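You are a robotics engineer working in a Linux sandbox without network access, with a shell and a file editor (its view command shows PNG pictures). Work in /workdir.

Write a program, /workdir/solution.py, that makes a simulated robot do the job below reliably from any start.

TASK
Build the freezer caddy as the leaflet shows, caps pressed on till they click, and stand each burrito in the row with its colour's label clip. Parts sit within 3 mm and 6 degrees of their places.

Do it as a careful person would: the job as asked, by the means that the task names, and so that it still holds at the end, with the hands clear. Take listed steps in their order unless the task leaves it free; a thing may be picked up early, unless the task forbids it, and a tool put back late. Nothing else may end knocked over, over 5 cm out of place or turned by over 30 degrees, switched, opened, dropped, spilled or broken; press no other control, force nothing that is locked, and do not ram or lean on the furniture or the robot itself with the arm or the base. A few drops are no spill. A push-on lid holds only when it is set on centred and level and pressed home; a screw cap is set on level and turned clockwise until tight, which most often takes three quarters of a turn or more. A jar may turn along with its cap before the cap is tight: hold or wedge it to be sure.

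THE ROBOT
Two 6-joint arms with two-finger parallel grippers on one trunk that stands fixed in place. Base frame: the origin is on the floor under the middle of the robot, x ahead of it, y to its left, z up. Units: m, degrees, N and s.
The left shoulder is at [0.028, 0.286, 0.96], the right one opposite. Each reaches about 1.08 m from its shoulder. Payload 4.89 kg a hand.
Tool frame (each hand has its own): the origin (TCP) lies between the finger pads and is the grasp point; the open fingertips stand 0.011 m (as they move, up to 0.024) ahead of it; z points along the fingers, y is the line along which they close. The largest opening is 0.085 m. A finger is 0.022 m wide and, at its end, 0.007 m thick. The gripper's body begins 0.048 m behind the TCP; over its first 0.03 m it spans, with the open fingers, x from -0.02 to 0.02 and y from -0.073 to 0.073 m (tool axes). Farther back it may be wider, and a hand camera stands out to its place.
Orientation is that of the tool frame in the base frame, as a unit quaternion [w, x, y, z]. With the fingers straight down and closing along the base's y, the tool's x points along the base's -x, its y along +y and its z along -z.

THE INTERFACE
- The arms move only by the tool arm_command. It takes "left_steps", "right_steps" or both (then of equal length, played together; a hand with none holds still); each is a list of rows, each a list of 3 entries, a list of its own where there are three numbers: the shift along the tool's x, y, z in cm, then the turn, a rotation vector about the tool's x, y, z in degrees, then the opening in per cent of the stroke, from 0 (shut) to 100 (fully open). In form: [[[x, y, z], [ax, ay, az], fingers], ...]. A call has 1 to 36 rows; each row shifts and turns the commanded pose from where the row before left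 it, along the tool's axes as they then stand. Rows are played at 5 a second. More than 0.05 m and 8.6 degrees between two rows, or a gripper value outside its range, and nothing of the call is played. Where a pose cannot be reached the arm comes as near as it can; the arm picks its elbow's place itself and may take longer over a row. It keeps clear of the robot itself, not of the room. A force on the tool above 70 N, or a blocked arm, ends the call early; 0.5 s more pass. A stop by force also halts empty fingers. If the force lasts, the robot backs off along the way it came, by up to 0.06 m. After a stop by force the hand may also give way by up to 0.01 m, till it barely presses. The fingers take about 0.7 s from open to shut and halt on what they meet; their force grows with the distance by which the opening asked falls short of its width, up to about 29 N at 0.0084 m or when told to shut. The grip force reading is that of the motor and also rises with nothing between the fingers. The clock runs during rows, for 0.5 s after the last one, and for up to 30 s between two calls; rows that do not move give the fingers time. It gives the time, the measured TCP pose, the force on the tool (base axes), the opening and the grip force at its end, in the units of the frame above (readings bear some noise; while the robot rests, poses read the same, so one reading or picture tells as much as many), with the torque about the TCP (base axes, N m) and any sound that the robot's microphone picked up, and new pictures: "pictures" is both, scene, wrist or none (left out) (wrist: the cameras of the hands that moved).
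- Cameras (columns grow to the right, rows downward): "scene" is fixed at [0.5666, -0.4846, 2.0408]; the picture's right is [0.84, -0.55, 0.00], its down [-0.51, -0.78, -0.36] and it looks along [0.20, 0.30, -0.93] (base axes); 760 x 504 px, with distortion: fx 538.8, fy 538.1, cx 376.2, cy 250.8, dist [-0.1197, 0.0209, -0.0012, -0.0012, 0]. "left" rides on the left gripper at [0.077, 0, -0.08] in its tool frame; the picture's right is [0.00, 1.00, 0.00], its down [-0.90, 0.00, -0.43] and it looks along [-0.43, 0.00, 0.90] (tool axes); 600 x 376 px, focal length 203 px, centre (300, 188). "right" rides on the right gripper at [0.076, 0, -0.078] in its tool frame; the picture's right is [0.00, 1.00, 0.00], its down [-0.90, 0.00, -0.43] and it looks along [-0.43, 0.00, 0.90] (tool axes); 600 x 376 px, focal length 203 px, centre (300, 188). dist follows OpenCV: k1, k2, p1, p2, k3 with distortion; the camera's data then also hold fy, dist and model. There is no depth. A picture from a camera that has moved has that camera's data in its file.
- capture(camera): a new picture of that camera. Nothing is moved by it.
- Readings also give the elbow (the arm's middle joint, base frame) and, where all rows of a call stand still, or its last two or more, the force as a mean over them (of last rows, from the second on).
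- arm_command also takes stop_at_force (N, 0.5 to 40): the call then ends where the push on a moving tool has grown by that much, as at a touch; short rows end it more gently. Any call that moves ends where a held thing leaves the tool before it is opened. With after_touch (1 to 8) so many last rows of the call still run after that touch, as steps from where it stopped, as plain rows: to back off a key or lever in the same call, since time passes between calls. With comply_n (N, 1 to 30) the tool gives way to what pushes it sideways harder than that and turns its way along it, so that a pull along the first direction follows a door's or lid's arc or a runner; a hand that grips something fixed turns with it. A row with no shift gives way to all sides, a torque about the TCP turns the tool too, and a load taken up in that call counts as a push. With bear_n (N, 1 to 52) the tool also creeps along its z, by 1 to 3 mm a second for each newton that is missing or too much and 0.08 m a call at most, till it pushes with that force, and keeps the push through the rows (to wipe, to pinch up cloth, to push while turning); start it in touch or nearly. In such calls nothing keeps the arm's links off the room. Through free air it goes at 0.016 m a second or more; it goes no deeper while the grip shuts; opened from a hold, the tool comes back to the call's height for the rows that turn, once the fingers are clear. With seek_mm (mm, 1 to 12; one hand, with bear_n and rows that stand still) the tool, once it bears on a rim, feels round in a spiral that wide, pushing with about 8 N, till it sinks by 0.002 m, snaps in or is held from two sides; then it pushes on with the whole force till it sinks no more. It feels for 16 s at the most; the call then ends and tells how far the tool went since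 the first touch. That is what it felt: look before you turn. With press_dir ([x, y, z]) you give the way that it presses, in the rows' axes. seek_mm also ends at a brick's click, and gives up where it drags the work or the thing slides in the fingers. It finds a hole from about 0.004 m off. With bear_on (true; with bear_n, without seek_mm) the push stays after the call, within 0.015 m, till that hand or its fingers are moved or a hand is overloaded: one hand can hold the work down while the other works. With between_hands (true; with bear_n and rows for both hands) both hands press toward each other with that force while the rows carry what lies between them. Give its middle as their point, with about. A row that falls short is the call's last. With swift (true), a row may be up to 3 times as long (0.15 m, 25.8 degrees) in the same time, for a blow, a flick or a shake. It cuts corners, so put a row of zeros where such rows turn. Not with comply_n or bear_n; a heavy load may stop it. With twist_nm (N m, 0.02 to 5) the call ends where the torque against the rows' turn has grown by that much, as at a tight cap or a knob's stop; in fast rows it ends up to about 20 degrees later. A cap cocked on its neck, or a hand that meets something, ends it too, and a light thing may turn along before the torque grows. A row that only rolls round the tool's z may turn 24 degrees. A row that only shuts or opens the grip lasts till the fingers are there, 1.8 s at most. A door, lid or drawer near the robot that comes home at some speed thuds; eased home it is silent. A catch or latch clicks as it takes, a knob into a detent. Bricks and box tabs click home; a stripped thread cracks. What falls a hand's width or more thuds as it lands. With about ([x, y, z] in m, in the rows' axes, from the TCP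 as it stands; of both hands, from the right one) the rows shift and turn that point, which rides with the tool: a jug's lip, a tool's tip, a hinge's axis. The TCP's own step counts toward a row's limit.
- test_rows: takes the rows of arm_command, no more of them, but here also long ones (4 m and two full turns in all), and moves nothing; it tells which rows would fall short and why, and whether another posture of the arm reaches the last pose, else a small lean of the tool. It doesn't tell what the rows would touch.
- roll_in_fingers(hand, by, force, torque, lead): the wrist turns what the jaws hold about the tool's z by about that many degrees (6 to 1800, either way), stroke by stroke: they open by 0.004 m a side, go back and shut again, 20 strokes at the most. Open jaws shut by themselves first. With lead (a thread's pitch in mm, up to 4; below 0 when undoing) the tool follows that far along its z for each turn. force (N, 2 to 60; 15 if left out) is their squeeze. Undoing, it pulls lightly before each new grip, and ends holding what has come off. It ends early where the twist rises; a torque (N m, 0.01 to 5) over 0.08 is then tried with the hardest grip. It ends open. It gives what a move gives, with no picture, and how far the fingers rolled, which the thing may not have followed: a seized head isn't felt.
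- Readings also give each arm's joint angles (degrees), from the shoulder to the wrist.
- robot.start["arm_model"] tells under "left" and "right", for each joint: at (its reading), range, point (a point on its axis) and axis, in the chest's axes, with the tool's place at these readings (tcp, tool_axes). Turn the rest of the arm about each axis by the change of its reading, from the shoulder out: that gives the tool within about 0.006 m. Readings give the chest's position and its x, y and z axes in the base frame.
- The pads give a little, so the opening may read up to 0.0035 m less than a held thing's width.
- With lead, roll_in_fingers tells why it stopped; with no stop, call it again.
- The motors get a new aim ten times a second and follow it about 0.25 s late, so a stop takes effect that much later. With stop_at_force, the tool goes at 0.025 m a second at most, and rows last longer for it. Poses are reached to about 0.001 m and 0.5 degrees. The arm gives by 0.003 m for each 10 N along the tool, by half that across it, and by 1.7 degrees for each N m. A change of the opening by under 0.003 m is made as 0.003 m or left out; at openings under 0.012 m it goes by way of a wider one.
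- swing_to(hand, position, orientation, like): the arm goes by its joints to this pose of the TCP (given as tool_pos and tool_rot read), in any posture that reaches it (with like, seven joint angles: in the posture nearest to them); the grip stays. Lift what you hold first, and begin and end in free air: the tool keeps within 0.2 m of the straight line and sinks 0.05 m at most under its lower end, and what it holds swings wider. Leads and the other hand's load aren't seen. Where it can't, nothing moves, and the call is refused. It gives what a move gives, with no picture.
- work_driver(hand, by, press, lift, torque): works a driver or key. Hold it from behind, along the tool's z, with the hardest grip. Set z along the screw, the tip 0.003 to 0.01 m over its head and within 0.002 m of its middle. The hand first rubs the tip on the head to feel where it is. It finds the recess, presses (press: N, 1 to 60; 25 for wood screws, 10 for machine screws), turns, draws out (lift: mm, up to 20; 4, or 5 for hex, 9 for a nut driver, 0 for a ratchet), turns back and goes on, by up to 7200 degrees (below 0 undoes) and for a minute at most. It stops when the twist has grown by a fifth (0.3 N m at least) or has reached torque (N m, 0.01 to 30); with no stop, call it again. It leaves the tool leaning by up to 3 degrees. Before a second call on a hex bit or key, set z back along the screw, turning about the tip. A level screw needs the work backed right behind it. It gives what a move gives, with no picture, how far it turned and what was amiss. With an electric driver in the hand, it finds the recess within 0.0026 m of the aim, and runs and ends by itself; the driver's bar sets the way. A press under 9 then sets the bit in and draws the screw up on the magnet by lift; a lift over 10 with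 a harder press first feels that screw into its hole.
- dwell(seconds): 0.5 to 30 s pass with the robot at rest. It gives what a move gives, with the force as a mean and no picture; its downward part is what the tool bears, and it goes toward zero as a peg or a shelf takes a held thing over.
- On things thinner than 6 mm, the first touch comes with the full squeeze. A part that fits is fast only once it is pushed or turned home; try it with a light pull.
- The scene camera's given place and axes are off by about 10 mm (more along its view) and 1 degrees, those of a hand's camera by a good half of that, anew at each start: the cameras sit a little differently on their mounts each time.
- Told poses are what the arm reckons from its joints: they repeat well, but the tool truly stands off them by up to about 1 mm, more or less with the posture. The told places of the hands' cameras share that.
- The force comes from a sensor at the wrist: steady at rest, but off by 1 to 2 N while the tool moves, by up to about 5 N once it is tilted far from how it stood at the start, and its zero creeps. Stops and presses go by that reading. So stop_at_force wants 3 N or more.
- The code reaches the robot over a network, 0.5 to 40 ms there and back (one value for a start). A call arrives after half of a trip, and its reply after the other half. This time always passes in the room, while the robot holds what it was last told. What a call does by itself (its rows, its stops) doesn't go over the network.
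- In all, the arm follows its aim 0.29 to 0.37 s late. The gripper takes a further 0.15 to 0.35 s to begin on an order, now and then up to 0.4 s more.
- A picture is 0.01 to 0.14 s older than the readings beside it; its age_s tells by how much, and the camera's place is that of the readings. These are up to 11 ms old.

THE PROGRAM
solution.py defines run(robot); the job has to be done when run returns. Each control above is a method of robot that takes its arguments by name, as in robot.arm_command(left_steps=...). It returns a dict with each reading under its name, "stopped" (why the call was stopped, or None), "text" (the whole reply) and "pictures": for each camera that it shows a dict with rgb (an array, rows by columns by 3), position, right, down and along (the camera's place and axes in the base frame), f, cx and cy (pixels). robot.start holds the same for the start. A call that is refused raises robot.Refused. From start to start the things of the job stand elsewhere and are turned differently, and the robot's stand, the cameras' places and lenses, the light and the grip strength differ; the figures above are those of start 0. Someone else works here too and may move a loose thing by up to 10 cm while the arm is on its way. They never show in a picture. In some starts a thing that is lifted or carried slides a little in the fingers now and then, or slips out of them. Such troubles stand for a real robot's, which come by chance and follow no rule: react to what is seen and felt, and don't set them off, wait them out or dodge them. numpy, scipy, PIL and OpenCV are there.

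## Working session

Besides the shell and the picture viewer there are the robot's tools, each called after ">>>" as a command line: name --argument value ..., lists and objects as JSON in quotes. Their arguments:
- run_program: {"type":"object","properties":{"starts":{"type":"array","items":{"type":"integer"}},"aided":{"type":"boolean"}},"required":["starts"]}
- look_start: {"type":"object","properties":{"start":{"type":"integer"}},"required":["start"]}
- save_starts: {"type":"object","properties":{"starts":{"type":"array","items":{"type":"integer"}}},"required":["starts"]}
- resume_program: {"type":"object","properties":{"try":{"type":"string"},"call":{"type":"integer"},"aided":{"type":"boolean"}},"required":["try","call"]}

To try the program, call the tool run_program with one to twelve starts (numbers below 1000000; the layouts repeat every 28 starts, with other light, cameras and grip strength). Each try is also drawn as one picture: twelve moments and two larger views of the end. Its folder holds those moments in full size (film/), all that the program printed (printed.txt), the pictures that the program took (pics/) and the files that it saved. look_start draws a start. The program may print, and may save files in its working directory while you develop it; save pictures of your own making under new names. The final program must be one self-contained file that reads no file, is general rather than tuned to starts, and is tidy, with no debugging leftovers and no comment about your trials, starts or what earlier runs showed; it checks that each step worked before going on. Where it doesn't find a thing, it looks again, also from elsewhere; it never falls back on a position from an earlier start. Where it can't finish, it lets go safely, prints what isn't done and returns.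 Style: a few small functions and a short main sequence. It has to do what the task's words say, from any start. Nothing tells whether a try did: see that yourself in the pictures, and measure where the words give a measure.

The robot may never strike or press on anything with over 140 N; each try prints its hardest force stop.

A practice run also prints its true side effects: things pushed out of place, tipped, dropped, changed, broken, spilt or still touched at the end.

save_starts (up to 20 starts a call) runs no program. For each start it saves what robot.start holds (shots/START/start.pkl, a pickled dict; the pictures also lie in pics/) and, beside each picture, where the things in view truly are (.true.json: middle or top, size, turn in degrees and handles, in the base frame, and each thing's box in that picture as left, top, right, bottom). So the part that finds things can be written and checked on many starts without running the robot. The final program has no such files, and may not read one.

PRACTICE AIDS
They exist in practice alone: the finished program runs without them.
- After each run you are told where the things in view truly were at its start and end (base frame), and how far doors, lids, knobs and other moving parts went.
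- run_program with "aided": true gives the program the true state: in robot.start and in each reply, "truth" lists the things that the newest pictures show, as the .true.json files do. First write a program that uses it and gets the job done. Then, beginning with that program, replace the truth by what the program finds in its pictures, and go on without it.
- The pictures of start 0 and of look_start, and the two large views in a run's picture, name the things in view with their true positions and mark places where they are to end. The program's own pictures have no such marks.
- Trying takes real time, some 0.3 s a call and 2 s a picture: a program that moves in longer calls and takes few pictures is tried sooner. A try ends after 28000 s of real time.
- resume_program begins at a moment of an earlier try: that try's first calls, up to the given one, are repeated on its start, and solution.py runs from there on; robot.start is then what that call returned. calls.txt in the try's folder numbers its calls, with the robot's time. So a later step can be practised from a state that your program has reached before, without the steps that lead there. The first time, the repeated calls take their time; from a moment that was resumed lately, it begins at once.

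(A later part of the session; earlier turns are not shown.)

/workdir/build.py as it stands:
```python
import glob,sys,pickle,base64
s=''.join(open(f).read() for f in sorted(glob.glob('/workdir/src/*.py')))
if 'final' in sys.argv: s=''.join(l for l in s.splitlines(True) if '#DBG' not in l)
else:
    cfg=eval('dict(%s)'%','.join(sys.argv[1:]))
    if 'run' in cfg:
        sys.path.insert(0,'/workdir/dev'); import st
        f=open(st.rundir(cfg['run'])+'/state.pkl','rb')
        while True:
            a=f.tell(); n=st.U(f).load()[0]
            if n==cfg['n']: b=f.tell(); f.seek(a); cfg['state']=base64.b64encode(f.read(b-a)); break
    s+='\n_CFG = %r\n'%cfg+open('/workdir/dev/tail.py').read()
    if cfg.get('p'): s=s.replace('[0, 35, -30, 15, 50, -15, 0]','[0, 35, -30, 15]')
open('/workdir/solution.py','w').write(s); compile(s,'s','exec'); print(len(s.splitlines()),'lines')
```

```bash
cd /workdir && python build.py final && python dev/lint.py; sed -n 1,480p solution.py
```

```text
1625 lines
unused ['_']
long fit 33
occupancy ['layer', 'layer']
long outline 28
582 122 caddy = cv2.erode(self.cover(thing for thing in known if thi
1116 122 return fit(product(views, [thing]), others, {thing: [4, 0.5,
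1625 lines 154 functions
"""Build the freezer caddy and fill it, with two arms and their hand cameras.

Lengths are in mm, angles in degrees, poses are 4 x 4 matrices in the robot's base frame.
The caddy's own frame lies on the counter under its middle: x to the right, y to the back.
"""
from collections import namedtuple
from contextlib import suppress
from functools import lru_cache, partial
from heapq import heappop, heappush
from itertools import islice, product, takewhile

import cv2
import numpy as np
from numpy.linalg import inv, norm
from scipy.ndimage import gaussian_filter, maximum_filter, maximum_filter1d
from scipy.spatial.transform import Rotation


class Trouble(Exception):
    """A step did not work out."""


class Misplanned(Trouble):
    """A closer look has shown that a step needs another plan."""


# ---------------------------------------------------------------- poses

def shift(x=0, y=0, z=0):
    pose = np.eye(4)
    pose[:3, 3] = x, y, z
    return pose


def turn(x=0, y=0, z=0):
    pose = np.eye(4)
    pose[:3, :3] = cv2.Rodrigues(np.radians([x, y, z]))[0]
    return pose


def nudge(amounts):
    """The pose for six numbers: a shift and a rotation vector."""
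    return shift(*amounts[:3]) @ turn(*amounts[3:])


def offset(a, b):
    """The six numbers that lead from pose a to pose b, in a's axes."""
    step = inv(a) @ b
    return np.r_[step[:3, 3], Rotation.from_matrix(step[:3, :3]).as_rotvec(degrees=True)]


def within(a, b, distance, angle):
    way = offset(a, b)
    return norm(way[:3]) <= distance and norm(way[3:]) <= angle


def turned(pose, motion):
    """The pose after a motion about its own origin, along the outer axes."""
    return shift(*pose[:3, 3]) @ motion @ shift(*-pose[:3, 3]) @ pose


def placed(pose, points):
    return points @ pose[:3, :3].T + pose[:3, 3]


STILL = np.eye(4)
DOWN = turn(y=180)  # fingers down, camera on the side of -x


def pointing(heading, tilt):
    """A tool orientation whose fingers lean by tilt toward heading."""
    return turn(z=heading) @ turn(y=-tilt) @ DOWN


class Frame:
    """A pose, given relative to whatever holds it."""

    def __init__(self, local, holder=None):
        self.local, self.holder = local, holder

    @property
    def pose(self):
        return self.holder.pose @ self.local if self.holder else self.local

    def attach(self, holder):
        self.local, self.holder = inv(holder.pose) @ self.pose if holder else self.pose, holder


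class Thing(Frame):
    brush = 0  # how far fingers that reach for it may push into its neighbours

    def __init__(self, shape, local, holder=None):
        super().__init__(local, holder)
        self.shape = shape

    @property
    def askew(self):
        """Whether it lies otherwise than on a level surface."""
        ups = [(twin @ inv(rest))[:3, 2] for twin, rest in product(self.shape.twins, self.shape.rests)]
        return (ups @ self.pose[2, :3]).max() < 1 - 1e-9


# ---------------------------------------------------------------- shapes

def block(x, y, z):
    """The corners of a box; a side is a range, or a width about zero."""
    return np.array(list(product(*[s if np.ndim(s) else (-s / 2, s / 2) for s in (x, y, z)])), float)


def lathe(profile, x=0, y=0):
    angles = np.radians(np.arange(0, 360, 15))
    return np.array([(x + r * np.cos(a), y + r * np.sin(a), z) for r, z in profile for a in angles])


class Shape:
    """Convex pieces. Their boxes, with edges rounded off, stand in for them in tests of room and sight.

    Only the exact pieces are matched to pictures. The rests are the ways in which it can lie on the counter,
    the twins the turns that leave it as it is."""

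    def __init__(self, name, colour, exact, rough=(), rounding=0, rests=(STILL,), twins=(STILL,)):
        self.name, self.colour, self.rounding, self.rests, self.twins = name, colour, rounding, rests, twins
        self.exact, self.pieces = exact, [*exact, *rough]
        low, high = np.array([p.min(0) for p in self.pieces]), np.array([p.max(0) for p in self.pieces])
        self.middles, self.halves = (low + high) / 2, (high - low) / 2
        self.corners = np.vstack(self.pieces)
        self.radius = norm(self.corners, axis=1).max()

    def distance(self, points):
        outside = abs(points[:, None] - self.middles) - self.halves + self.rounding
        return (norm(np.maximum(outside, 0), axis=2) + np.minimum(outside.max(2), 0)).min(1) - self.rounding

    def entry(self, eye, rays):
        """After how many of its lengths each ray meets each piece."""
        rays = np.where(abs(rays) < 1e-6, 1e-6, rays)[:, None]
        middle, half = (self.middles - eye) / rays, (self.halves - self.rounding / 6) / abs(rays)
        near, far = (middle - half).max(2), (middle + half).min(2)
        return np.where((near < far) & (far > 0), near, np.inf)

    @lru_cache(None)
    def balls(self):
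        """Balls that fill the shape, as rows of x, y, z and radius."""
        balls = []
        for middle, half in zip(self.middles, self.halves):
            radius = half.min()
            axes = [np.linspace(radius - h, h - radius, int(np.ceil(2 * (h - radius) / max(radius, 6))) + 1)
                    for h in half]
            balls += [(*(middle + p), radius) for p in product(*axes)]
            balls += [(*(middle + p), self.rounding) for p in block(*2 * (half - self.rounding))]
        return np.unique(np.round(balls, 2), axis=0)


def clearance(movers, obstacles):
    """The least distance between two sets of things, up to 40 mm."""
    centres = np.vstack([placed(mover.pose, mover.shape.balls()[:, :3]) for mover in movers])
    radii = np.concatenate([mover.shape.balls()[:, 3] for mover in movers])
    least = 40
    for thing in obstacles:
        pose = thing.pose
        near = norm(centres - pose[:3, 3], axis=1) < thing.shape.radius + radii + max(least, 0)
        if near.any():
            least = min(least, (thing.shape.distance((centres[near] - pose[:3, 3]) @ pose[:3, :3]) - radii[near]).min())
    return least


# ---------------------------------------------------------------- the robot's shapes

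OPEN = 85
PAD = [(10.8, -38), (10.8, -4), (9.5, -0.9), (6.5, 0.4)]  # half of a finger's outline, back from its tip
FOREARM = Shape("forearm", "", [block(80, 80, (0, 435))], rounding=40)
WRIST_BEAM = Shape("wrist", "", [block(84, 230, 84)], rounding=38)
WRIST_JOINT = Shape("wrist", "", [block((-58, 142), 84, 84)], rounding=34)
PALM = Shape("palm", "", [block(78, 78, (-300, -74))], rounding=30)
FITTINGS = Shape("camera and plug", "", [block((35, 100), 42, (-118, -72)), block((-57, -26), 38, (-122, -74))])


def fingertip(gap):
    """How far the fingertips stand ahead of the tool point."""
    return np.sqrt(57 ** 2 - (gap / 2 - 5.7) ** 2) - 32.5


@lru_cache(None)
def fingers(gap):
    half, tip = gap / 2 + 0.3, fingertip(gap)
    pads = [np.array([(side * x, s * y, tip + z) for x, z in PAD for side in (-1, 1) for y in (half, half + 6.4)])
            for s in (-1, 1)]
    links = [block(40, max(gap + 62, 124), (-80, tip - 66))]
    for s in (-1, 1):
        links += [block(15, (s * (half + 6), s * (half + 12)), (tip - 38, tip - 6)),
                  block(34, (s * half * 0.75, s * (half + 27)), (tip - 51, tip - 39)),
                  block(39, (s * half * 0.4, s * (half + 36)), (tip - 66, tip - 51))]
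    return Shape("fingers", "black", pads, links)


# ---------------------------------------------------------------- the kit

# graze is how far the shut fingertips may seem to reach into what the part lies on
Grasp = namedtuple("Grasp", "pose width opening cost graze", defaults=[0])


def grasp(point, heading, tilt, beyond, width, opening, cost=0):
    """A grasp whose fingertips reach this far beyond a point of the part."""
    return Grasp(shift(*point) @ pointing(heading, tilt) @ shift(z=beyond - fingertip(width)), width, opening, cost)


class Part(Shape):
    """A shape to be put into the caddy.

    marks tell its top from its bottom: each is a pale point, followed by points in full colour. They lie on face.
    sag is how far it may come to hang lower by sliding in the fingers.
    dither is how far along and across it is shifted at a rim that it meets on its way home.
    drops are the heights from which it may slide home, skews the angles by which closing fingers may turn it."""

    def __init__(self, name, colour, exact, rests, twins, grasps, dither,
                 marks=(), face=(0, 1, 0), sag=0, rounding=0, drops=(0,), skews=()):
        super().__init__(name, colour, exact, rounding=rounding, rests=rests, twins=twins)
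        self.grasps, self.marks, self.face, self.sag, self.drops = grasps, np.array(marks, float), face, sag, drops
        self.skews = sorted([0, *skews, *np.negative(skews)], key=abs)
        pattern = [(0, 0), (1, 0), (-1, 0), (0, 1), (0, -1), (2, 0), (-2, 0), (1, 1), (-1, -1), (0, 2), (0, -2)]
        self.offsets = list(dict.fromkeys((x * dither[0], y * dither[1]) for x, y in pattern))


HALF_TURN = [STILL, turn(z=180)]
ANY_TURN = [turn(z=angle) for angle in range(0, 360, 15)]


def panel(name, colour, length, notches, ears=0):
    pieces = [block(length, 4, 60)] + [block(length + 2 * ears, 4, (10.5, 30))] * (ears > 0)
    spots = [x for x in (0, 6, -12, -24, 24, -51, -60) if abs(x) < length / 2 - 20]
    from_top = [grasp((x * (np.sign(tilt) or 1), 0, 30 - depth), 0, tilt, depth, 4, 21, abs(x) / 4 + 14 - depth)
                for tilt in (0, 15, -15, 25, -25, 35, -35, 45, -45) for x in spots for depth in (14, 8)]
    from_below = [grip._replace(pose=turn(y=180) @ grip.pose) for grip in from_top[::3]]
    from_ends = [grasp((side * (12 - length / 2), 0, z), 0, side * tilt, 10, 4, 21, 20)
                 for side in (1, -1) for tilt in (60, 90, 120) for z in (0, 15, -15)]
    at_corners = [grasp((side * (5 - length / 2 - ears * (z > 0)), 0, z), 0, side * (90 - 2 * z + tilt), 4, 4, 14, 60)
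                  for side in (1, -1) for z in (24, -24) for tilt in (0, 25, -25, 50, -50)]
    by_edges = [grasp((x, 0, depth + abs(tilt) / 8), 0, tilt, 0, 60, opening,
                      abs(x) / 4 + abs(tilt) / 2 + depth + OPEN - opening)
                for x in (0, -20, 20, -40, 40, -56, 56, -70, 70) if abs(x) < length / 2 - 10
                for tilt in (0, 15, -15, 30, -30) for depth in (-8, -2.3) for opening in (76, 70)]
    by_edges = [grip._replace(pose=turn(x=-90) @ grip.pose, graze=5) for grip in by_edges]
    marks = [[(x + aside, 1, z) for aside in (0, -7, 7)]
             for x, depth in notches for z in np.linspace(depth, np.sign(depth) * 27, 5)]
    return Part(name, colour, pieces, [shift(z=38), shift(z=2) @ turn(x=90)], HALF_TURN,
                from_top + from_below + from_ends + at_corners + by_edges, (2, 1.5), marks, sag=25, skews=(3, 6))


def cap():
    grasps = [grasp((0, 0, -5 + 11 * abs(np.sin(np.radians(tilt)))), 0, tilt, 0, 24, 38)
              for tilt in (0, 10, 20, 30, 40, 50, -15, -30)]
    grasps += [grasp((0, 0, 0), 0, tilt, 7, 24, 38) for tilt in (90, 130, -130, 150, 180)]
    profile = [(12, -8), (12, 6.3), (11.5, 7.5), (10.3, 8)]
    rests = [shift(z=8), shift(z=12) @ turn(x=90), shift(z=8) @ turn(x=180)]
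    hole = [[point, (0, 0, -6)] for point in lathe([(8, -8)])]
    return Part("cap", "black", [lathe(profile)], rests, ANY_TURN, grasps, (1.5, 1.5), hole, (0, 0, -1), rounding=4)


def clip(colour):
    by_faces = [grasp((0, 0, 9), 0, tilt, 8, 10, 22) for tilt in (0, 15, 30, 45, -15, -30, 60, -60)]
    by_faces += [grasp((0, 0, 0), 0, tilt, 4, 10, 22) for tilt in (90, -90, 135, -135, 180)]
    by_ends = [grasp((0, y, z), heading, tilt * heading / 90, 0, 40, 54, 80) for heading in (90, -90)
               for y, z, tilt in ((0, 3, 0), (3, 6, 20), (2, 4, 35), (-5.5, 2, 45),
                                  (-5, 1, 55), (-2, 0, 90), (-5.5, 0, 135), (0, -3, 180))]
    rests = [shift(z=17), shift(z=5) @ turn(x=90)]
    label = [[(x, 5, z), (x, 5, -z)] for x in range(-14, 15, 2) for z in (7, 9, 11)]
    body = np.r_[block(40, 9.6, (-13, 17)), block(38, 9, (-15.2, 0))]
    return Part(colour + " clip", colour, [body], rests, HALF_TURN, by_faces + by_ends, (0, 1.2), label,
                drops=(0, 4, 8))


def burrito(colour):
    roll = lathe([(r, z * end) for r, z in ((21, 40), (19.8, 47), (17, 52.5), (11, 55)) for end in (-1, 1)])
    grasps = [grasp((0, 0, z), 0, tilt * side, beyond, 42, 52, abs(z - 30) / 4 + 12 - beyond)
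              for z in (35, 28, 10) for tilt in (30, 37, 45, 60, 90) for side in (1, -1) for beyond in (12, 6)]
    twins = [twin @ end for twin in ANY_TURN for end in (STILL, turn(x=180))]
    return Part(colour + " burrito", colour, [roll], [shift(z=21) @ turn(x=90)], twins, grasps, (3, 3),
                sag=8, rounding=19, drops=(0, 8, 16, 24), skews=(10, 20, 30, 40))


COUNTER = 910  # its height
CORNERS = list(product((-1, 1), (1, -1)))
SLOTS = (75, 25, -25, -75)  # one rack has a mere plate in place of the last
TOP = Shape("counter", "", [block(3000, 3000, (-100, 0))])
LEAFLET = Shape("leaflet", "paper", [block(420, (-1, 150), (0, 297))])
LEAFLET_FOOT = Shape("leaflet", "paper", [block(420, (0, 170), (0, 2)), block(420, (40, 170), (0, 60))])
RACK = Shape("rack", "wood", [block(90, 200, (0, 8))] + [block(90, (y - 9, y + 9), (8, 31)) for y in SLOTS],
             [block(118, (-82.5, -78.5), (8, 33))])
RACK_LOAD = Shape("whatever stands in a rack", "wood", [block(184, (y - 3, y + 3), (8, 68)) for y in SLOTS])
BASE = Shape("base", "grey", [block(199.6, 143.6, (0, 12))]
             + [block((76.2 * x, 91.8 * x), (48.3 * y, 63.7 * y), (12, 72)) for x, y in CORNERS]
             + [lathe([(4, 72), (4, 77), (3.5, 79), (2, 80.5)], 86 * x, 58 * y) for x, y in CORNERS])
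SIDE_PANEL = panel("side panel", "blue", 161, [(-28, 13), (28, 13)])
END_PANEL = panel("end panel", "blue", 105, [(0, 13)])
SHORT_DIVIDER = panel("short divider", "white", 107, [(0, 3)], ears=10.5)
LONG_DIVIDER = panel("long divider", "white", 163, [(-28, -3), (28, -3)], ears=10.5)
PANELS = SIDE_PANEL, END_PANEL, SHORT_DIVIDER, LONG_DIVIDER
CAP = cap()
RED_CLIP, GREEN_CLIP = clip("red"), clip("green")
RED_BURRITO, GREEN_BURRITO = burrito("red"), burrito("green")

# The leaflet's steps: what goes where in the caddy's frame.
STEPS = ([(SIDE_PANEL, shift(0, y, 42)) for y in (56, -56)]
         + [(END_PANEL, shift(x, 0, 42) @ turn(z=90)) for x in (84, -84)]
         + [(SHORT_DIVIDER, shift(x, 0, 42) @ turn(z=90)) for x in (-28, 28)]
         + [(LONG_DIVIDER, shift(0, 0, 42))]
         + [(CAP, shift(86 * x, 58 * y, 80.5)) for x, y in CORNERS]
         + [(RED_CLIP, shift(0, -56, 73)), (GREEN_CLIP, shift(0, 56, 73))]
         + [(RED_BURRITO, shift(x, -28, 67)) for x in (56, 0, -56)]
         + [(GREEN_BURRITO, shift(x, 28, 67)) for x in (-56, 0, 56)])

# Large things are looked for first, since a part of one could pass for a small one.
SEARCH_ORDER = ([RACK] * 2 + [SIDE_PANEL] * 2 + [END_PANEL] * 2 + [LONG_DIVIDER] + [SHORT_DIVIDER] * 2
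                + [RED_BURRITO] * 3 + [GREEN_BURRITO] * 3 + [RED_CLIP, GREEN_CLIP] + [CAP] * 4)


# ---------------------------------------------------------------- arms

UPPER, FORE, WRIST, SIDE, HAND = 425, 392, 100, 134, 242  # link lengths


def camera_pose(picture):
    pose = shift(*np.multiply(picture["position"], 1000))
    axes = np.column_stack([picture[key] for key in ("right", "down", "along")])
    pose[:3, :3] = Rotation.from_matrix(axes).as_matrix()
    return pose


class Arm:
    """One arm: its readings, its kinematics and its moves.

    A posture is (heading, shoulder, elbow, hand pitch, hand lean, hand spin)."""

    def __init__(self, robot, name):
        self.robot, self.name, self.side = robot, name, 1 if name == "left" else -1
        self.foot = shift(60, 420 * self.side, 960)
        self.home = shift(450, 380 * self.side, 1200) @ DOWN
        self.opening, self.grasp, self.sag, self.cast, self.heard = OPEN, None, 0, None, ""
        self.read(robot.start)
        self.told_mount = inv(self.pose) @ camera_pose(robot.start["pictures"][name])
        self.mount = Frame(self.told_mount)

    def read(self, reply):
        w, x, y, z = reply[self.name + "_tool_rot"]
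        self.pose = shift(*np.multiply(reply[self.name + "_tool_pos"], 1000))
        self.pose[:3, :3] = Rotation.from_quat([x, y, z, w]).as_matrix()
        self.gap = reply[self.name + "_finger_gap"] * 1000
        self.stopped, self.heard = reply["stopped"], self.heard + str(reply.get("heard", ""))

    def posture(self, pose):
        wrist = placed(inv(self.foot) @ pose, np.array([0, 0, -HAND]))
        out = np.sqrt(max(wrist[0] ** 2 + wrist[1] ** 2 - SIDE ** 2, 1))
        heading = np.degrees(np.arctan2(wrist[1], wrist[0]) + self.side * np.arctan2(SIDE, out))
        hand = turn(z=-heading) @ pose @ DOWN
        pitch, lean = np.arctan2(hand[0, 2], hand[2, 2]), -np.arcsin(np.clip(hand[1, 2], -1, 1))
        spin = np.arctan2(hand[1, 0], hand[1, 1])
        out, up = out - WRIST * np.cos(pitch), wrist[2] + WRIST * np.sin(pitch)
        elbow = np.arccos(np.clip((out ** 2 + up ** 2 - UPPER ** 2 - FORE ** 2) / (2 * UPPER * FORE), -1, 1))
        shoulder = np.arctan2(out, up) - np.arctan2(FORE * np.sin(elbow), UPPER + FORE * np.cos(elbow))
        return np.r_[heading, np.degrees([shoulder, elbow, pitch, lean, spin])]

    def links(self, posture):
        """The poses of forearm, wrist and tool."""
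        heading, shoulder, elbow, pitch, lean, spin = posture
        forearm = self.foot @ turn(z=heading) @ turn(y=shoulder) @ shift(z=UPPER) @ turn(y=elbow)
        wrist = forearm @ shift(0, -self.side * SIDE, FORE) @ turn(y=pitch - shoulder - elbow)
        return forearm, wrist, wrist @ shift(WRIST) @ turn(x=lean) @ turn(z=spin) @ DOWN @ shift(z=HAND)

    def body(self, posture, gap):
        """The arm's parts, the fingers first."""
        forearm, wrist, tool = self.links(posture)
        return [Thing(fingers(round(gap)), tool), Thing(FITTINGS, tool), Thing(PALM, tool), Thing(WRIST_JOINT, wrist),
                Thing(WRIST_BEAM, wrist @ shift(y=self.side * SIDE / 2)), Thing(FOREARM, forearm)]

    def reaches(self, pose, slack=0):
        _, _, elbow, _, lean, spin = self.posture(pose)
        return 13 - slack < elbow < 150 + slack and abs(lean) < 70 + slack and abs(spin) < 168 + slack

    def strain(self, pose):
        """How awkward a pose is for the arm."""
        _, _, elbow, _, _, spin = self.posture(pose)
        tilt, roll = np.degrees(np.arccos(np.clip(-pose[2, 2], -1, 1))), abs(np.degrees(np.arcsin(pose[2, 1])))
        return tilt / 6 + tilt ** 2 / 200 + roll + max(28 - elbow, 0) + abs(spin) / 20 + max(abs(spin) - 130, 0) / 2

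    def looking(self, target, orientation, distance):
        """The tool pose that shows a target from this distance, or from as near as the arm reaches."""
        sight = orientation[:3, :3] @ [-0.14, 0, 0.99]
        camera = shift(*target - distance * sight - orientation[:3, 3]) @ orientation
        return self.drawn_in(camera @ shift(*-self.told_mount[:3, 3]))

    def drawn_in(self, pose):
        """The pose, brought toward the shoulder as far as is needed to reach it."""
        toward_shoulder = (self.foot - pose)[:2, 3] / 100
        return next(filter(self.reaches, (shift(*toward_shoulder * back) @ pose for back in range(40))), pose)

    def raised(self, posture, height):
        """The posture with the shoulder turned back until the tool is this high."""
        while self.links(posture)[2][2, 3] < height and posture[1] > -30:
            posture = posture - [0, 1, 0, 0, 0, 0]
        return posture

    def arc(self, postures):
        """Tool poses, a row apart, along a path that is straight in the joints."""
        poses = []
        for a, b in zip(postures, postures[1:]):
            change = abs(b - a)
            count = int(max(change[:3].sum() / 3.5, norm(change[3:]) / 6.5 + change[0] / 8)) + 1
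            shares = [0.3, *range(1, count), count - 0.3, count] if change.any() else []
            poses += [self.links(a + (b - a) * share / count)[2] for share in shares]
        return poses

    def skim(self, track, goal, free):
        """Yields the lowest route along a track on the counter that is free for a sagging load, if there is one."""
        start, end = self.posture(self.pose), self.posture(goal)
        run = np.r_[0, np.cumsum(norm(np.diff(track, axis=0), axis=1) + 0.01)]
        floor, poses, heights = min(self.pose[2, 3], goal[2, 3] - self.sag), [], []
        for share in np.linspace(0, 1, int(max(run[-1] / 22, norm(end - start) / 8)) + 2):
            pose = self.links(start + (end - start) * share)[2]
            pose[:3, 3] = *(np.interp(share * run[-1], run, line) for line in np.transpose(track)), 0
            clear = (z for z in floor + np.arange(0, 250, 12) if free(self.drawn_in(shift(z=z) @ pose)))
            heights.append(self.sag + next(clear, np.inf))
            poses.append(pose)
        heights[0], heights[-1] = self.pose[2, 3], goal[2, 3]
        heights = maximum_filter1d(heights, 3)
        if np.isfinite(heights).all():
            poses = [self.drawn_in(shift(z=z) @ pose) for z, pose in zip(heights, poses)]
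            if all(map(self.reaches, poses)):
                yield poses + [goal]

    def play(self, rows, **options):
        self.heard = ""
        for first in range(0, len(rows), 36):
            try:
                self.read(self.robot.arm_command(**{self.name + "_steps": rows[first:first + 36]}, **options))
            except self.robot.Refused as refusal:
                raise Trouble(f"a move was refused: {refusal}")
            if self.stopped and "left the tool" in self.stopped:
                raise Trouble(f"something slipped out of the {self.name} hand")
            if self.stopped:
                return

    def follow(self, poses, step=45, rest=1, **options):
        """Move through these poses in straight lines."""
        rows, here, fingers = [], self.pose, self.opening / OPEN * 100
        for goal in poses:
            way = offset(here, goal)
            count = int(max(norm(way[:3]) / step, norm(way[3:]) / 8.3)) + 1
            for i in range(count):
                stride = turn(*way[3:] * i / count)[:3, :3].T @ way[:3] / count
                rows.append([list(stride / 10), list(way[3:] / count), fingers])
            here = goal
        self.play(rows + [[[0, 0, 0], [0, 0, 0], fingers]] * rest, **options)

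    def move(self, poses, step=45, **options):
        """Follow poses through free air."""
        self.follow(poses, step, **options)
        if self.stopped or not within(self.pose, poses[-1], 5, 3):
            raise Trouble(f"the {self.name} arm did not arrive: {self.stopped or 'it fell short'}")

    def settle(self, pose):
        """Move to a pose nearby, as exactly as the arm can."""
        for _ in range(3):
            if not within(self.pose, pose, 0.6, 0.35):
                self.follow([pose], step=20)

    def grip(self, opening):
        if opening != self.opening:
            self.opening = opening
            self.play([[[0, 0, 0], [0, 0, 0], opening / OPEN * 100]])

    def still_holds(self):
        self.play([[[0, 0, 0], [0, 0, 0], 0]] * 5)
        return self.gap > self.grasp.width - 3


# ---------------------------------------------------------------- seeing

CELL, GRID, GRID_CORNER = 3, (440, 190), shift(-660, -225)  # the cells in which the counter is searched


def every(*tests):
```

```bash
cd /workdir && sed -n 480,1000p solution.py
```

```text
def every(*tests):
    return np.clip(np.min(tests, axis=0), 0, 1)


def excess(image):
    """How much brighter each pixel is than its surroundings."""
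    return image - np.maximum(cv2.medianBlur(np.clip(image * 100, 0, 255).astype("u1"), 121) / np.float32(100), 0.85)


def band(light, r, b):
    """The likeness to the paper band round a burrito."""
    return every((-b - 0.06) / 0.07, (0.14 - abs(r)) / 0.06, (light - 0.55) / 0.2)


# Colours are told by a pixel's lightness and by how much more red and blue than green it holds.
LIKENESS = {
    "grey": lambda light, r, b: every((b - r) / 0.14, (0.42 - b + r) / 0.1, (1 - light) / 0.15),
    "black": lambda light, r, b: every((0.75 - light) / 0.3, (0.25 - abs(b)) / 0.1, (0.25 - abs(r)) / 0.1),
    "dull": lambda light, r, b: every((0.95 - light) / 0.3, (0.25 - abs(b)) / 0.1, (0.25 - abs(r)) / 0.1),
    "blue": lambda light, r, b: every((b - r - 0.2) / 0.2, b / 0.1),
    "white": lambda light, r, b: every(excess(light + b - r) / 0.3, (0.35 - abs(b - r)) / 0.1, (b + 0.15) / 0.1),
    "paper": lambda light, r, b: every((light - 0.3) / 0.3),
    "pale": lambda light, r, b: every((light - 0.35) / 0.2, (0.35 - abs(b - r)) / 0.1, b / 0.1 + 2, r / 0.1 + 1.5),
    "wood": lambda light, r, b: every((-b - 0.08) / 0.12, r / 0.1, (0.55 - r) / 0.1),
    "red": lambda light, r, b: every((r - 0.1) / 0.15, (b + r / 4 + 0.15) / 0.1) + band(light, r, b),
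    "green": lambda light, r, b: every((-r - 0.08) / 0.12, (-b - 0.03) / 0.1) + band(light, r, b),
}
ALIKE = {"black": "grey"}
AT_EDGES = {"white": "pale", "black": "dull"}  # allows for shade and gloss
CONTRAST = {
    "grey": lambda light, r, b: -2 * light,
    "black": lambda light, r, b: -light - np.clip(r - b, 0, 0.5),
    "blue": lambda light, r, b: 2 * (b - r),
    "white": lambda light, r, b: 2 * (light + np.minimum(b - r, 0.75 - 2 * (b - r))),
    "paper": lambda light, r, b: -8 * r,
    "wood": lambda light, r, b: 2 * (r - b),
    "red": lambda light, r, b: 2 * np.minimum(r, 0.5),
    "green": lambda light, r, b: 2 * np.minimum(-r / np.minimum(0.3 + light, 1), 0.4),
    "green checks": lambda light, r, b: 0.6 * np.tanh(np.minimum(-b, 0.45 - 2 * r) / 0.2),
}


def sample(image, pixels):
    pixels = pixels.astype("f4")
    return cv2.remap(image, pixels[..., 0], pixels[..., 1], cv2.INTER_LINEAR, borderMode=cv2.BORDER_REPLICATE)


class View(Frame):
    """A picture from a hand camera; its pose is that of the tool."""

    def __init__(self, arm, picture, robot_parts):
        super().__init__(arm.pose)
        self.mount = arm.mount
        self.focal, self.centre = picture["f"], np.array([picture["cx"], picture["cy"]]) - 0.5
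        self.robot_parts = robot_parts + [Thing(fingers(round(arm.gap)), STILL, self)]
        rgb = picture["rgb"].astype("f4")
        self.size = np.array(rgb.shape[1::-1])
        if arm.cast is None:
            arm.cast = np.median(rgb[60:200, 150:450], axis=(0, 1))
        light = rgb @ np.float32([0.299, 0.587, 0.114])
        self.light = light / np.percentile(light[:200], 70)
        red, green, blue = cv2.split(cv2.GaussianBlur(rgb, (0, 0), 0.7) / arm.cast)
        level = (red + green + blue) / 3 + 0.03
        self.redness, self.blueness = (red - green) / level, (blue - green) / level
        self.sharpness = level / cv2.GaussianBlur(level, (0, 0), 2.5)

    @lru_cache(40)
    def likeness(self, colour):
        """From 0 to 1 for each pixel; the counter's own colour is the neutral one."""
        return np.minimum(LIKENESS[colour](self.light, self.redness, self.blueness), 1)

    @lru_cache(40)
    def channel(self, colour):
        """A picture in which things of this colour stand out brightly."""
        return CONTRAST[colour](self.light, self.redness * self.sharpness, self.blueness * self.sharpness)

    @property
    def camera(self):
        return self.pose @ self.mount.local

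    def project(self, pose, points):
        seen = placed(inv(self.camera) @ pose, points)
        return seen[..., :2] / np.maximum(seen[..., 2:], 5) * self.focal + self.centre

    def cover(self, things):
        """The pixels that these things cover."""
        mask = np.zeros(self.light.shape, "u1")
        for thing in things:
            for piece in thing.shape.pieces:
                if placed(inv(self.camera) @ thing.pose, piece)[:, 2].min() > 0:
                    cv2.fillConvexPoly(mask, cv2.convexHull(self.project(thing.pose, piece).round().astype("i4")), 1)
        return mask

    def unexplained(self, colour, known):
        """The pixels at which no known thing could show this colour."""
        same = [thing for thing in known if thing.shape.colour in (colour, "paper", ALIKE.get(colour))]
        return 1 - cv2.dilate(self.cover(same + self.robot_parts), np.ones((7, 7)))

    def clues(self, colour, known):
        """The likeness to a colour. White lies in the shade within the caddy, where anything pale counts for it."""
        if colour != "white":
            return self.likeness(colour)
        caddy = cv2.erode(self.cover(thing for thing in known if thing.shape.colour in ("grey", "blue")), np.ones((5, 5)))
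        return np.maximum(self.likeness(colour), caddy * every(self.likeness("pale"), (self.light - 0.55) / 0.15))

    def depths(self, thing, pixels):
        """How far along the view each piece of a thing lies at these pixels."""
        camera = inv(thing.pose) @ self.camera
        rays = np.c_[(pixels - self.centre) / self.focal, np.ones(len(pixels))]
        return thing.shape.entry(camera[:3, 3], rays @ camera[:3, :3].T)

    def outline(self, thing, others):
        """Points of a thing that show on its outline, and the outline's normals in the picture."""
        points, normals, owners = [np.zeros((0, 3))], [np.zeros((0, 2))], [np.zeros(0, int)]
        to_camera = inv(self.camera) @ thing.pose
        for index, piece in enumerate(thing.shape.exact):
            if placed(to_camera, piece)[:, 2].min() < 15:
                continue
            pixels = self.project(thing.pose, piece)
            hull = cv2.convexHull(pixels.astype("f4"), returnPoints=False)[:, 0]
            hull = np.r_[hull, hull[0]]
            sides = np.diff(pixels[hull], axis=0)
            run = np.r_[0, np.cumsum(norm(sides, axis=1))]
            place = np.interp(np.arange(1, run[-1], max(2.5, run[-1] / 160)), run, np.arange(len(run)))
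            side, share = place.astype(int), place[:, None] % 1
            points.append(piece[hull[side]] * (1 - share) + piece[hull[side + 1]] * share)
            normals.append(sides[side, ::-1] * [1, -1] / np.diff(run)[side, None])
            owners.append(np.full(len(side), index))
        points, normals, owners = np.vstack(points), np.vstack(normals), np.concatenate(owners)
        pixels, depth = self.project(thing.pose, points), placed(to_camera, points)[:, 2]
        own = self.depths(thing, pixels + 2 * normals)
        own[np.arange(len(own)), owners] = np.inf
        shown = np.isinf(own.min(1)) & (abs(pixels - self.size / 2) < self.size / 2 - 6).all(1)
        for other in others + self.robot_parts:
            if other is not thing and shown.any():
                behind = np.inf if other.shape.colour == thing.shape.colour else depth[shown] - 1
                inner, outer = (self.depths(other, (pixels + out * normals)[shown]).min(1) for out in (-2, 2.5))
                shown[shown] = (inner >= depth[shown] - 1) & (outer >= behind)
        return points[shown], normals[shown]

    def edges(self, thing, others, reach):
        """Outline points and normals, where the picture shows their edge, and whether it does."""
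        points, normals = self.outline(thing, others)
        pixels = self.project(thing.pose, points)
        if not len(points):
            return points, normals, pixels, np.zeros(0, bool)
        grain = np.clip(0.8 * self.focal / placed(inv(self.camera) @ thing.pose, points)[:, 2:], 1, 2.5)
        normals, along = normals * grain, np.arange(-reach - 1, reach + 1.1, 0.25)
        lines = pixels[:, None] + along[:, None] * normals[:, None]
        colour = thing.shape.colour
        image = self.channel("green checks" if thing.shape is GREEN_BURRITO else colour)
        profile = sum(sample(image, lines + (aside * normals[:, ::-1] * [1, -1])[:, None]) for aside in (-1, 0, 1)) / 3
        fall = profile[:, :-6] - profile[:, 6:]
        if colour == "white":
            fall = np.maximum(fall, -fall / 2)
        best = fall[:, 1:-1].argmax(1) + 1
        before, peak, after = (fall[np.arange(len(best)), best + i] for i in (-1, 0, 1))
        place = along[best + 3] + np.clip((after - before) / np.maximum(2 * peak - before - after, 1e-6) / 8, -.2, .2)
        seen = pixels + place[:, None] * normals
        like = sample(self.likeness(AT_EDGES.get(colour, colour)), (seen - 1.5 * normals)[None])[0]
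        return points, normals / grain ** 2, seen, (peak > 0.12) & (peak >= np.maximum(before, after)) & (like > 0.25)


def trust(normals, seen):
    """The weights of edge points. Those on one line err together, so a long edge counts little more than a short."""
    normals = normals / norm(normals, axis=1, keepdims=True)
    in_line = (normals @ normals.T > 0.95) & (abs(normals @ seen.T - (normals * seen).sum(1)[:, None]) < 3)
    return 1 / (0.25 + 0.12 * in_line.sum(1))


def fit(sights, others, loose, reaches=(5, 3, 2, 1.5)):
    """Adjust the loose frames until the things' outlines lie on the pictures' edges.

    loose maps each frame to how far its six numbers may be off.
    Returns for each frame the share of the outline that matches, of it and of what it carries."""
    start = [frame.local for frame in loose]
    spread = np.concatenate(list(loose.values()))
    steps = np.diag(spread)[spread > 0]
    state = np.zeros(len(steps))

    def misses(state):
        for frame, local, amounts in zip(loose, start, (state @ steps).reshape(-1, 6)):
            frame.local = turned(local, nudge(amounts))
        return np.concatenate([((view.project(thing.pose, points) - seen) * normals).sum(1)
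                               for view, thing, points, normals, seen, _ in edges])

    sights = list(sights)
    for reach in reaches:
        edges = [(view, thing, *view.edges(thing, others, reach)) for view, thing in sights]
        found = np.concatenate([edge[-1] for edge in edges])
        weights = np.concatenate([trust(normals, view.project(thing.pose, points))
                                  for view, thing, points, normals, *_ in edges])
        miss = misses(state)
        slopes = np.column_stack([misses(state + 0.01 * axis) - miss for axis in np.eye(len(state))]) / 0.01
        change = np.zeros(len(state))
        for _ in range(8):
            weighted = slopes.T * weights * found / (1 + ((miss + slopes @ change) * 3 / reach) ** 2)
            change = -np.linalg.solve(weighted @ slopes + np.eye(len(state)), weighted @ miss + state)
        state += change
        miss = misses(state)
    good = weights * found * (abs(miss) < 1.2)
    owners = np.array([thing if thing in loose else thing.holder for _, thing, points, *_ in edges for _ in points])
    return {frame: good[owners == frame].sum() / max(weights[owners == frame].sum(), 12) for frame in loose}


def occupancy(views, colour, known, corner, levels):
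    """How well the views agree that each cell of a grid has this colour, where no known thing explains it."""
    votes = np.zeros((levels, *GRID[::-1], 2), "f4")
    for view in views:
        like = view.clues(colour, known)
        weight = np.maximum(like, 1 - view.cover(known)) * view.unexplained(colour, known)
        ballot = cv2.merge([like * weight, weight])
        lens = np.array([[view.focal, 0, view.centre[0]], [0, view.focal, view.centre[1]], [0, 0, 1]])
        to_picture = lens @ (inv(view.camera) @ corner)[:3] * [CELL, CELL, CELL, 1]
        for level, layer in enumerate(votes):
            plane = np.c_[to_picture[:, :2], to_picture[:, 2:] @ [level, 1]]
            layer += cv2.warpPerspective(ballot, plane, GRID, flags=cv2.INTER_LINEAR | cv2.WARP_INVERSE_MAP)
    return (votes[..., 0] / (votes[..., 1] + 0.2)) ** 2


def probes(shape, rest, lowest=-np.inf, highest=np.inf):
    """Points in and beside a shape, with weights that count for and against it."""
    corners = placed(rest, shape.corners)
    low, high = corners.min(0) - 10, corners.max(0) + 10
    low[2], high[2] = max(low[2], lowest), min(high[2], highest)
    points = np.random.default_rng(0).uniform(low, high, (9000, 3))
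    distance = shape.distance(placed(inv(rest), points))
    inside, around = points[distance < 0][:200], points[(distance > 4) & (distance < 10)][:200]
    return np.r_[inside, around], np.r_[np.full(len(inside), 1 / len(inside)), np.full(len(around), -0.6 / len(around))]


def guesses(views, shape, known, site):
    """For each way in which a shape can rest, where on the counter it fits the colours best."""
    corner = site @ GRID_CORNER
    volume = occupancy(views, shape.colour, known, corner, 23)
    for rest in shape.rests[:2]:
        points, weights = probes(shape, rest, 0, 66)
        inside = points[weights > 0]
        layer = volume[(inside[:12, 2] / CELL).astype(int)].mean(0)
        blur = inside[:, :2].std(0).min() / CELL + 0.3
        promise = cv2.GaussianBlur(layer, (0, 0), blur) - cv2.GaussianBlur(layer, (0, 0), 3 * blur)
        rows, columns = np.unravel_index(np.argsort(-promise, axis=None)[:1200], promise.shape)
        found = []
        for yaw in np.arange(-90, 90, 250 / shape.radius):
            x, y, z = (placed(turn(z=yaw), points) / CELL).round().astype(int).T
            cells = (z * GRID[1] + y + rows[:, None]) * GRID[0] + x + columns[:, None]
            scores = volume.take(cells, mode="clip") @ weights
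            found.append((scores.max(), columns[scores.argmax()], rows[scores.argmax()], yaw))
        _, column, row, yaw = max(found)
        yield corner @ shift(column * CELL, row * CELL) @ turn(z=yaw) @ rest


def evidence(view, colour, known):
    """For each pixel, how much it speaks for a further thing of this colour, and the depth of what is known there."""
    like = view.clues(colour, known)
    unlike = (1 - like) * (1 - 0.75 * view.likeness(AT_EDGES.get(colour, colour)))
    worth = np.pad((like * view.unexplained(colour, known) - unlike)[1:-1, 1:-1], 1)
    pixels = np.dstack(np.meshgrid(*(np.arange(1.5, size, 4) for size in view.size)))
    depth = np.hstack([view.depths(thing, pixels.reshape(-1, 2)) for thing in known + view.robot_parts]).min(1)
    return cv2.merge([worth, cv2.resize(np.minimum(depth, 2000).reshape(len(pixels), -1).astype("f4"), view.size)])


def coverage(views, shape, known):
    """A function that tells for many poses near a spot how much of its colour a shape would account for."""
    points, weights = probes(shape, STILL)
    points, faces = points[weights > 0][:100], 1 / np.ptp(shape.corners, axis=0)

    def covered(view, picture, poses, spot):
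        seen = inv(view.camera) @ poses
        inner = points @ seen[:, :3, :3].transpose(0, 2, 1) + seen[:, None, :3, 3]
        worth, depth = cv2.split(sample(picture, view.project(STILL, placed(view.camera, inner))))
        rays = (seen[:, None, :3, 3] @ seen[:, :3, :3])[:, 0]
        area = abs(rays) @ faces / np.maximum(norm(rays, axis=1), 100) ** 3 * norm(spot - view.camera[:3, 3]) ** 2
        return area * (worth * (inner[..., 2] < depth + 6)).mean(1)

    pictures = {view: evidence(view, shape.colour, known) for view in views}
    return lambda poses, spot: sum(covered(view, picture, poses, spot) for view, picture in pictures.items())


def climb(score, spot, spread, random):
    """The best pose near a spot that ever finer random trials arrive at."""
    best = np.r_[spot, 0, 0, 0]
    for size in [1.5, *np.geomspace(0.6, 0.03, 14)]:
        tries = best + random.normal(size=(400 if size > 1 else 100, 6)) * size * np.repeat([spread, 1], 3)
        poses = np.tile(STILL, (len(tries), 1, 1))
        poses[:, :3, :3], poses[:, :3, 3] = Rotation.from_rotvec(tries[:, 3:]).as_matrix(), tries[:, :3]
        best = tries[score(poses, spot).argmax()]
    return shift(*best[:3]) @ turn(*np.degrees(best[3:]))


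def tumbles(views, shape, known, site):
    """Poses of any kind in which a shape fits the colours well, round each place where its colour gathers."""
    corner, random = site @ GRID_CORNER, np.random.default_rng(len(views))
    promise = gaussian_filter(occupancy(views, shape.colour, known, corner, 55).T, min(shape.radius / 12, 4))
    peaks = np.argwhere((promise == maximum_filter(promise, 13)) & (promise > promise.max() / 4))
    score = coverage(views, shape, known)
    for cell in sorted(peaks, key=lambda cell: -promise[tuple(cell)])[:4]:
        spot = placed(corner, cell * CELL)
        poses = np.array([climb(score, spot, shape.radius / 5 + 3, random) for _ in range(7)])
        yield from poses[np.argsort(-score(poses, spot))[:5]]


# ---------------------------------------------------------------- planning

# pose is the part's, turned to suit the grasp; the empty hand comes from or goes to away, the full one to above
Hold = namedtuple("Hold", "cost arm grasp pose tool away above brush", defaults=[0])
# the arm presses a part at tool and makes the motions; poses are all those that the part is to pass, also later on
Haul = namedtuple("Haul", "arm tool motions poses")
FAIR = 160  # the cost of taking and leaving a part beyond which it is better grasped anew on the way


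def total_cost(holds):
    return sum(hold.cost for hold in holds)


def carried(hold, motion):
    """The hold for a part that has made this motion."""
    return hold._replace(**{key: motion @ getattr(hold, key) for key in ("pose", "tool", "away", "above")})


def headroom(shape, pose, obstacles, margin):
    """How far a part has to rise from this pose to be clear of everything."""
    return next((lift for lift in range(10, 150, 5)
                 if clearance([Thing(shape, shift(z=lift) @ pose)], obstacles) >= margin), 150)


def room(arm, tool, gap, obstacles):
    """The arm's clearance in a pose; its larger parts are known less exactly than the fingers."""
    hand, *links = arm.body(arm.posture(tool), gap)
    return min(clearance([hand], obstacles), clearance(links, obstacles) - 5)


def stances(shape, pose, arm, grasp, lift, drops=(0,), skews=(0,), steep=True):
    """The ways in which an arm reaches a part with one grasp, the easiest first."""
    found = []
    for level in (pose @ twin @ grasp.pose for twin in shape.twins):
        if level[2, 2] > -0.1 or steep and (level[2, 2] > -0.45 or abs(level[2, 1]) > max(0.2, shape.rounding / 36)):
            continue
        for drop, skew in product(drops, skews):
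            tool = shift(z=drop) @ turned(level @ shift(z=15), turn(z=skew)) @ shift(z=-15)
            above = shift(z=lift - drop) @ tool
            away = next(filter(arm.reaches, (tool @ shift(z=-back) for back in (80, 60, 40))), None)
            if away is not None and arm.reaches(above) and arm.reaches(tool):
                cost = grasp.cost + max(arm.strain(tool), arm.strain(above)) + drop + skew ** 2
                found.append(Hold(cost, arm, grasp._replace(opening=min(grasp.opening + abs(skew), OPEN)),
                                  tool @ inv(grasp.pose), tool, away, above))
    return sorted(found, key=lambda hold: hold.cost)


def roomy(holds, obstacles):
    """The best of these holds among those that touch nothing on the way in and out."""
    best = None
    for hold in holds:
        if best and hold.cost >= best.cost:
            break
        poses = [(hold.tool @ nudge(offset(hold.tool, hold.away) * i / 3), hold.grasp.opening) for i in range(4)]
        poses += [(shift(z=lift) @ hold.tool, hold.grasp.width)
                  for lift in np.linspace(hold.grasp.graze, (hold.above - hold.tool)[2, 3], 3)]
        least = 40
        for tool, gap in poses:
            least = min(least, room(hold.arm, tool, gap, obstacles) + hold.brush) if least > 1 else least
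        cost = hold.cost + 3 * max(5 - least, 0)
        if least > 1 and (not best or cost < best.cost):
            best = hold._replace(cost=cost)
    return best


def pickups(part, arms, obstacles, skews=(0,), stride=1):
    """For each arm and grasp, the holds in which it reaches a part. A part in hand has just the one."""
    arm = part.holder
    if arm:
        grasp = arm.grasp._replace(pose=inv(part.local))
        return [(grasp, [Hold(0, arm, grasp, part.pose, arm.pose, arm.pose, arm.pose)])]
    lift = headroom(part.shape, part.pose, obstacles, 5)
    skews, steep = ((0,), False) if part.askew else (skews, True)
    return [(grasp, [hold._replace(brush=part.brush)
                     for hold in stances(part.shape, part.pose, arm, grasp, lift, skews=skews, steep=steep)])
            for arm, grasp in product(arms, part.shape.grasps[::stride])]


def feasible(takes, obstacles):
    """For each of these takes that has room, its best hold."""
    return filter(None, (roomy(holds, obstacles) for _, holds in takes))


def direct(shape, takes, goal, obstacles, drops=(0,)):
    """The best two holds with one grasp: one of the takes, and one for leaving the part at goal."""
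    hover = headroom(shape, goal, obstacles, 15)
    choices = [(holds, stances(shape, goal, holds[0].arm, grasp, hover, drops)) for grasp, holds in takes if holds]
    best, least = None, np.inf
    for takes, leaves in sorted(filter(all, choices), key=lambda pair: pair[0][0].cost + pair[1][0].cost):
        if takes[0].cost + leaves[0].cost >= least:
            break
        take = roomy(takes, obstacles)
        leave = take and roomy(leaves, obstacles)
        if leave and take.cost + leave.cost < least:
            best, least = (take, leave), take.cost + leave.cost
    return best


def meeting(shape, grasps, places, obstacles):
    """The easiest holds in which two hands share a part in the air, with these grasps, at one of these places."""
    across = sum(arm.side * placed(grasp.pose, np.array([0, 0, -200])) for arm, grasp in grasps.items())
    along = sum(grasp.pose[:3, 2] for grasp in grasps.values()) + 0.01
    facing = turn(*Rotation.align_vectors([[0, 1, 0], [0, 0, -1]], [across, along])[0].as_rotvec(degrees=True))
    pairs = []
    for place, pitch, yaw in product(places, (0, -25, 25, -50), (0, 20, -20)):
        pose = shift(*place) @ turn(z=yaw) @ turn(y=pitch) @ facing
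        holds = [Hold(arm.strain(pose @ grasp.pose) + place[2] / 4, arm, grasp, pose, pose @ grasp.pose,
                      pose @ grasp.pose @ shift(z=-70), pose @ grasp.pose) for arm, grasp in grasps.items()]
        if all(hold.arm.reaches(tool) for hold in holds for tool in (hold.tool, hold.away)):
            pairs.append(holds)
    for holds in sorted(pairs, key=total_cost)[:40]:
        first, second = (hold.arm.body(hold.arm.posture(hold.tool), hold.grasp.opening) for hold in holds)
        if (clearance(first + second + [Thing(shape, holds[0].pose)], obstacles) > 20
                and min(clearance(first[1:], second), clearance(second[1:], first)) > 15):
            return holds


def relay(shape, takes, goal, arms, places, obstacles):
    """Three holds: one of the takes, one for giving the part, one for receiving it in a grasp that suits its goal."""
    hover = headroom(shape, goal, obstacles, 15)
    leaves = filter(None, (roomy(stances(shape, goal, arm, grasp, hover, shape.drops), obstacles)
                           for arm, grasp in product(arms, shape.grasps)))
    pairs = [pair for pair in product(takes, leaves) if pair[0].arm is not pair[1].arm]
    hand = lambda grasp, twin: [Thing(piece, twin @ grasp.pose) for piece in (fingers(grasp.opening), FITTINGS, PALM)]
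    apart = ((take, leave, twin) for take, leave in sorted(pairs, key=total_cost)
             for twin in shape.twins if clearance(hand(take.grasp, STILL), hand(leave.grasp, twin)) > 8)
    for take, leave, twin in islice(apart, 40):
        holds = meeting(shape, {take.arm: take.grasp, leave.arm: leave.grasp._replace(pose=twin @ leave.grasp.pose)},
                        places, obstacles)
        if holds:
            return take, holds[0], holds[1]._replace(grasp=leave.grasp)


def strokes(part, pose, site):
    """Short drags of a part, each as the spot along it that is pressed and the pose after it.

    A round part only goes along its axis. A flat panel can also be swung about either end."""
    if part.shape.rounding and abs(pose[2, 2]) < 0.5:
        return [(0, shift(*pose[:2, 2] * length) @ pose) for length in (20, -20)]
    found = [(0, shift(*site[:3, :2] @ way) @ pose) for way in product((0, 20, -20), repeat=2) if any(way)]
    if part.shape in PANELS and abs(pose[2, 1]) > 0.99:
        end = part.shape.halves[0, 0] - 15
        found += [(spot, turned(pose @ shift(-spot), turn(z=angle)) @ shift(spot))
                  for spot, angle in product((end, -end), (15, -15))]
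    return found


def slides(part, site, obstacles):
    """Chains of strokes that keep a part on the counter, the shortest first. It may rub along its neighbours."""
    queue, seen = [(0, 0, [(None, part.pose)])], set()
    while queue:
        cost, _, chain = heappop(queue)
        spot, pose = chain[-1]
        way = offset(part.pose, pose)
        cell = (*np.round(way[:3] / 14), *np.round(way[3:] / 15))
        if cell in seen:
            continue
        seen.add(cell)
        space = clearance([Thing(part.shape, pose)], obstacles)
        if spot is None or space > -3.8 and all((inv(site) @ pose @ shift(x))[1, 3] > -165 for x in (0, spot)):
            if spot is not None:
                yield chain[1:], space
            for index, (pressed, after) in enumerate(strokes(part, pose, site)):
                effort = norm((after - pose)[:2, 3]) + (after - pose)[0, 3] / 2 + 60 * (pressed != spot)
                effort += max(10 - space, 0)
                heappush(queue, (cost + effort, (len(seen), index), chain + [(pressed, after)]))


def presses(part, spot, arms, obstacles):
    """Arms, and their poses with the shut fingertips just over a spot along a part; the easiest first."""
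    middle, up = np.array([spot, 0, 0]), part.pose[2, :3]
    top = shift(*placed(part.pose, middle)) @ shift(z=106 - part.shape.entry(middle + 100 * up, -up[None]).min())
    tools = [top @ pointing(heading, tilt) @ turn(z=spin) @ shift(z=-fingertip(0))
             for heading, tilt, spin in product(range(-90, 91, 15), (0, 15, 30, 45, 55), range(0, 360, 90))]
    return sorted(((arm, tool) for arm, tool in product(arms, tools) if passes(arm, tool, obstacles)),
                  key=lambda press: press[0].strain(press[1]))


def passes(arm, tool, obstacles):
    """Whether an arm with shut fingers can come down to a pose."""
    tools = tool, shift(z=40) @ tool
    return all(map(arm.reaches, tools)) and all(room(arm, tool, 0, obstacles) > 3 for tool in tools)


def handy(shape, pose, arms, obstacles):
    """Whether a part could be grasped at a pose, even if it arrives a little off."""
    parts = (Thing(shape, turned(pose, nudge([5 * x, 5 * y, 0, 0, 0, 5 * x * y]))) for x, y in CORNERS)
    stride = 7 if shape in PANELS else 1
    return all(any(feasible(pickups(part, arms, obstacles, stride=stride), obstacles)) for part in parts)


def haul(part, site, arms, obstacles):
    """How to begin dragging a part to where it can be grasped, or one that leans to where it falls over."""
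    choices = lru_cache(lambda spot: presses(part, spot, arms, obstacles)[:60])
    chains = (chain for chain, space in islice(slides(part, site, obstacles[1:]), 900) if choices(chain[0][0])
              and (space > 5 if part.askew else handy(part.shape, chain[-1][1], arms, obstacles)))
    for chain in islice(chains, 12):
        spot = chain[0][0]
        motions = [pose @ inv(part.pose) for _, pose in takewhile(lambda stroke: stroke[0] == spot, chain)]
        plans = [(arm, tool, list(takewhile(lambda motion: passes(arm, motion @ tool, obstacles), motions)))
                 for arm, tool in choices(spot)]
        plan = max(plans, key=lambda plan: len(plan[2]))
        if len(plan[2]) >= min(len(motions), 3):
            return Haul(*plan, [pose for _, pose in chain])


def claim(arm, tools, gap, shape, poses):
    """Stand-ins for the room that an arm and a part take up in these poses."""
    links = [link for tool in tools for link in arm.body(arm.posture(tool), gap)]
    return links + [Thing(shape, pose) for pose in poses]


# ---------------------------------------------------------------- the bench

class Bench:
    """The two arms and what is known of the things on the counter."""

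    def __init__(self, robot):
        self.robot, self.arms = robot, [Arm(robot, "left"), Arm(robot, "right")]
```

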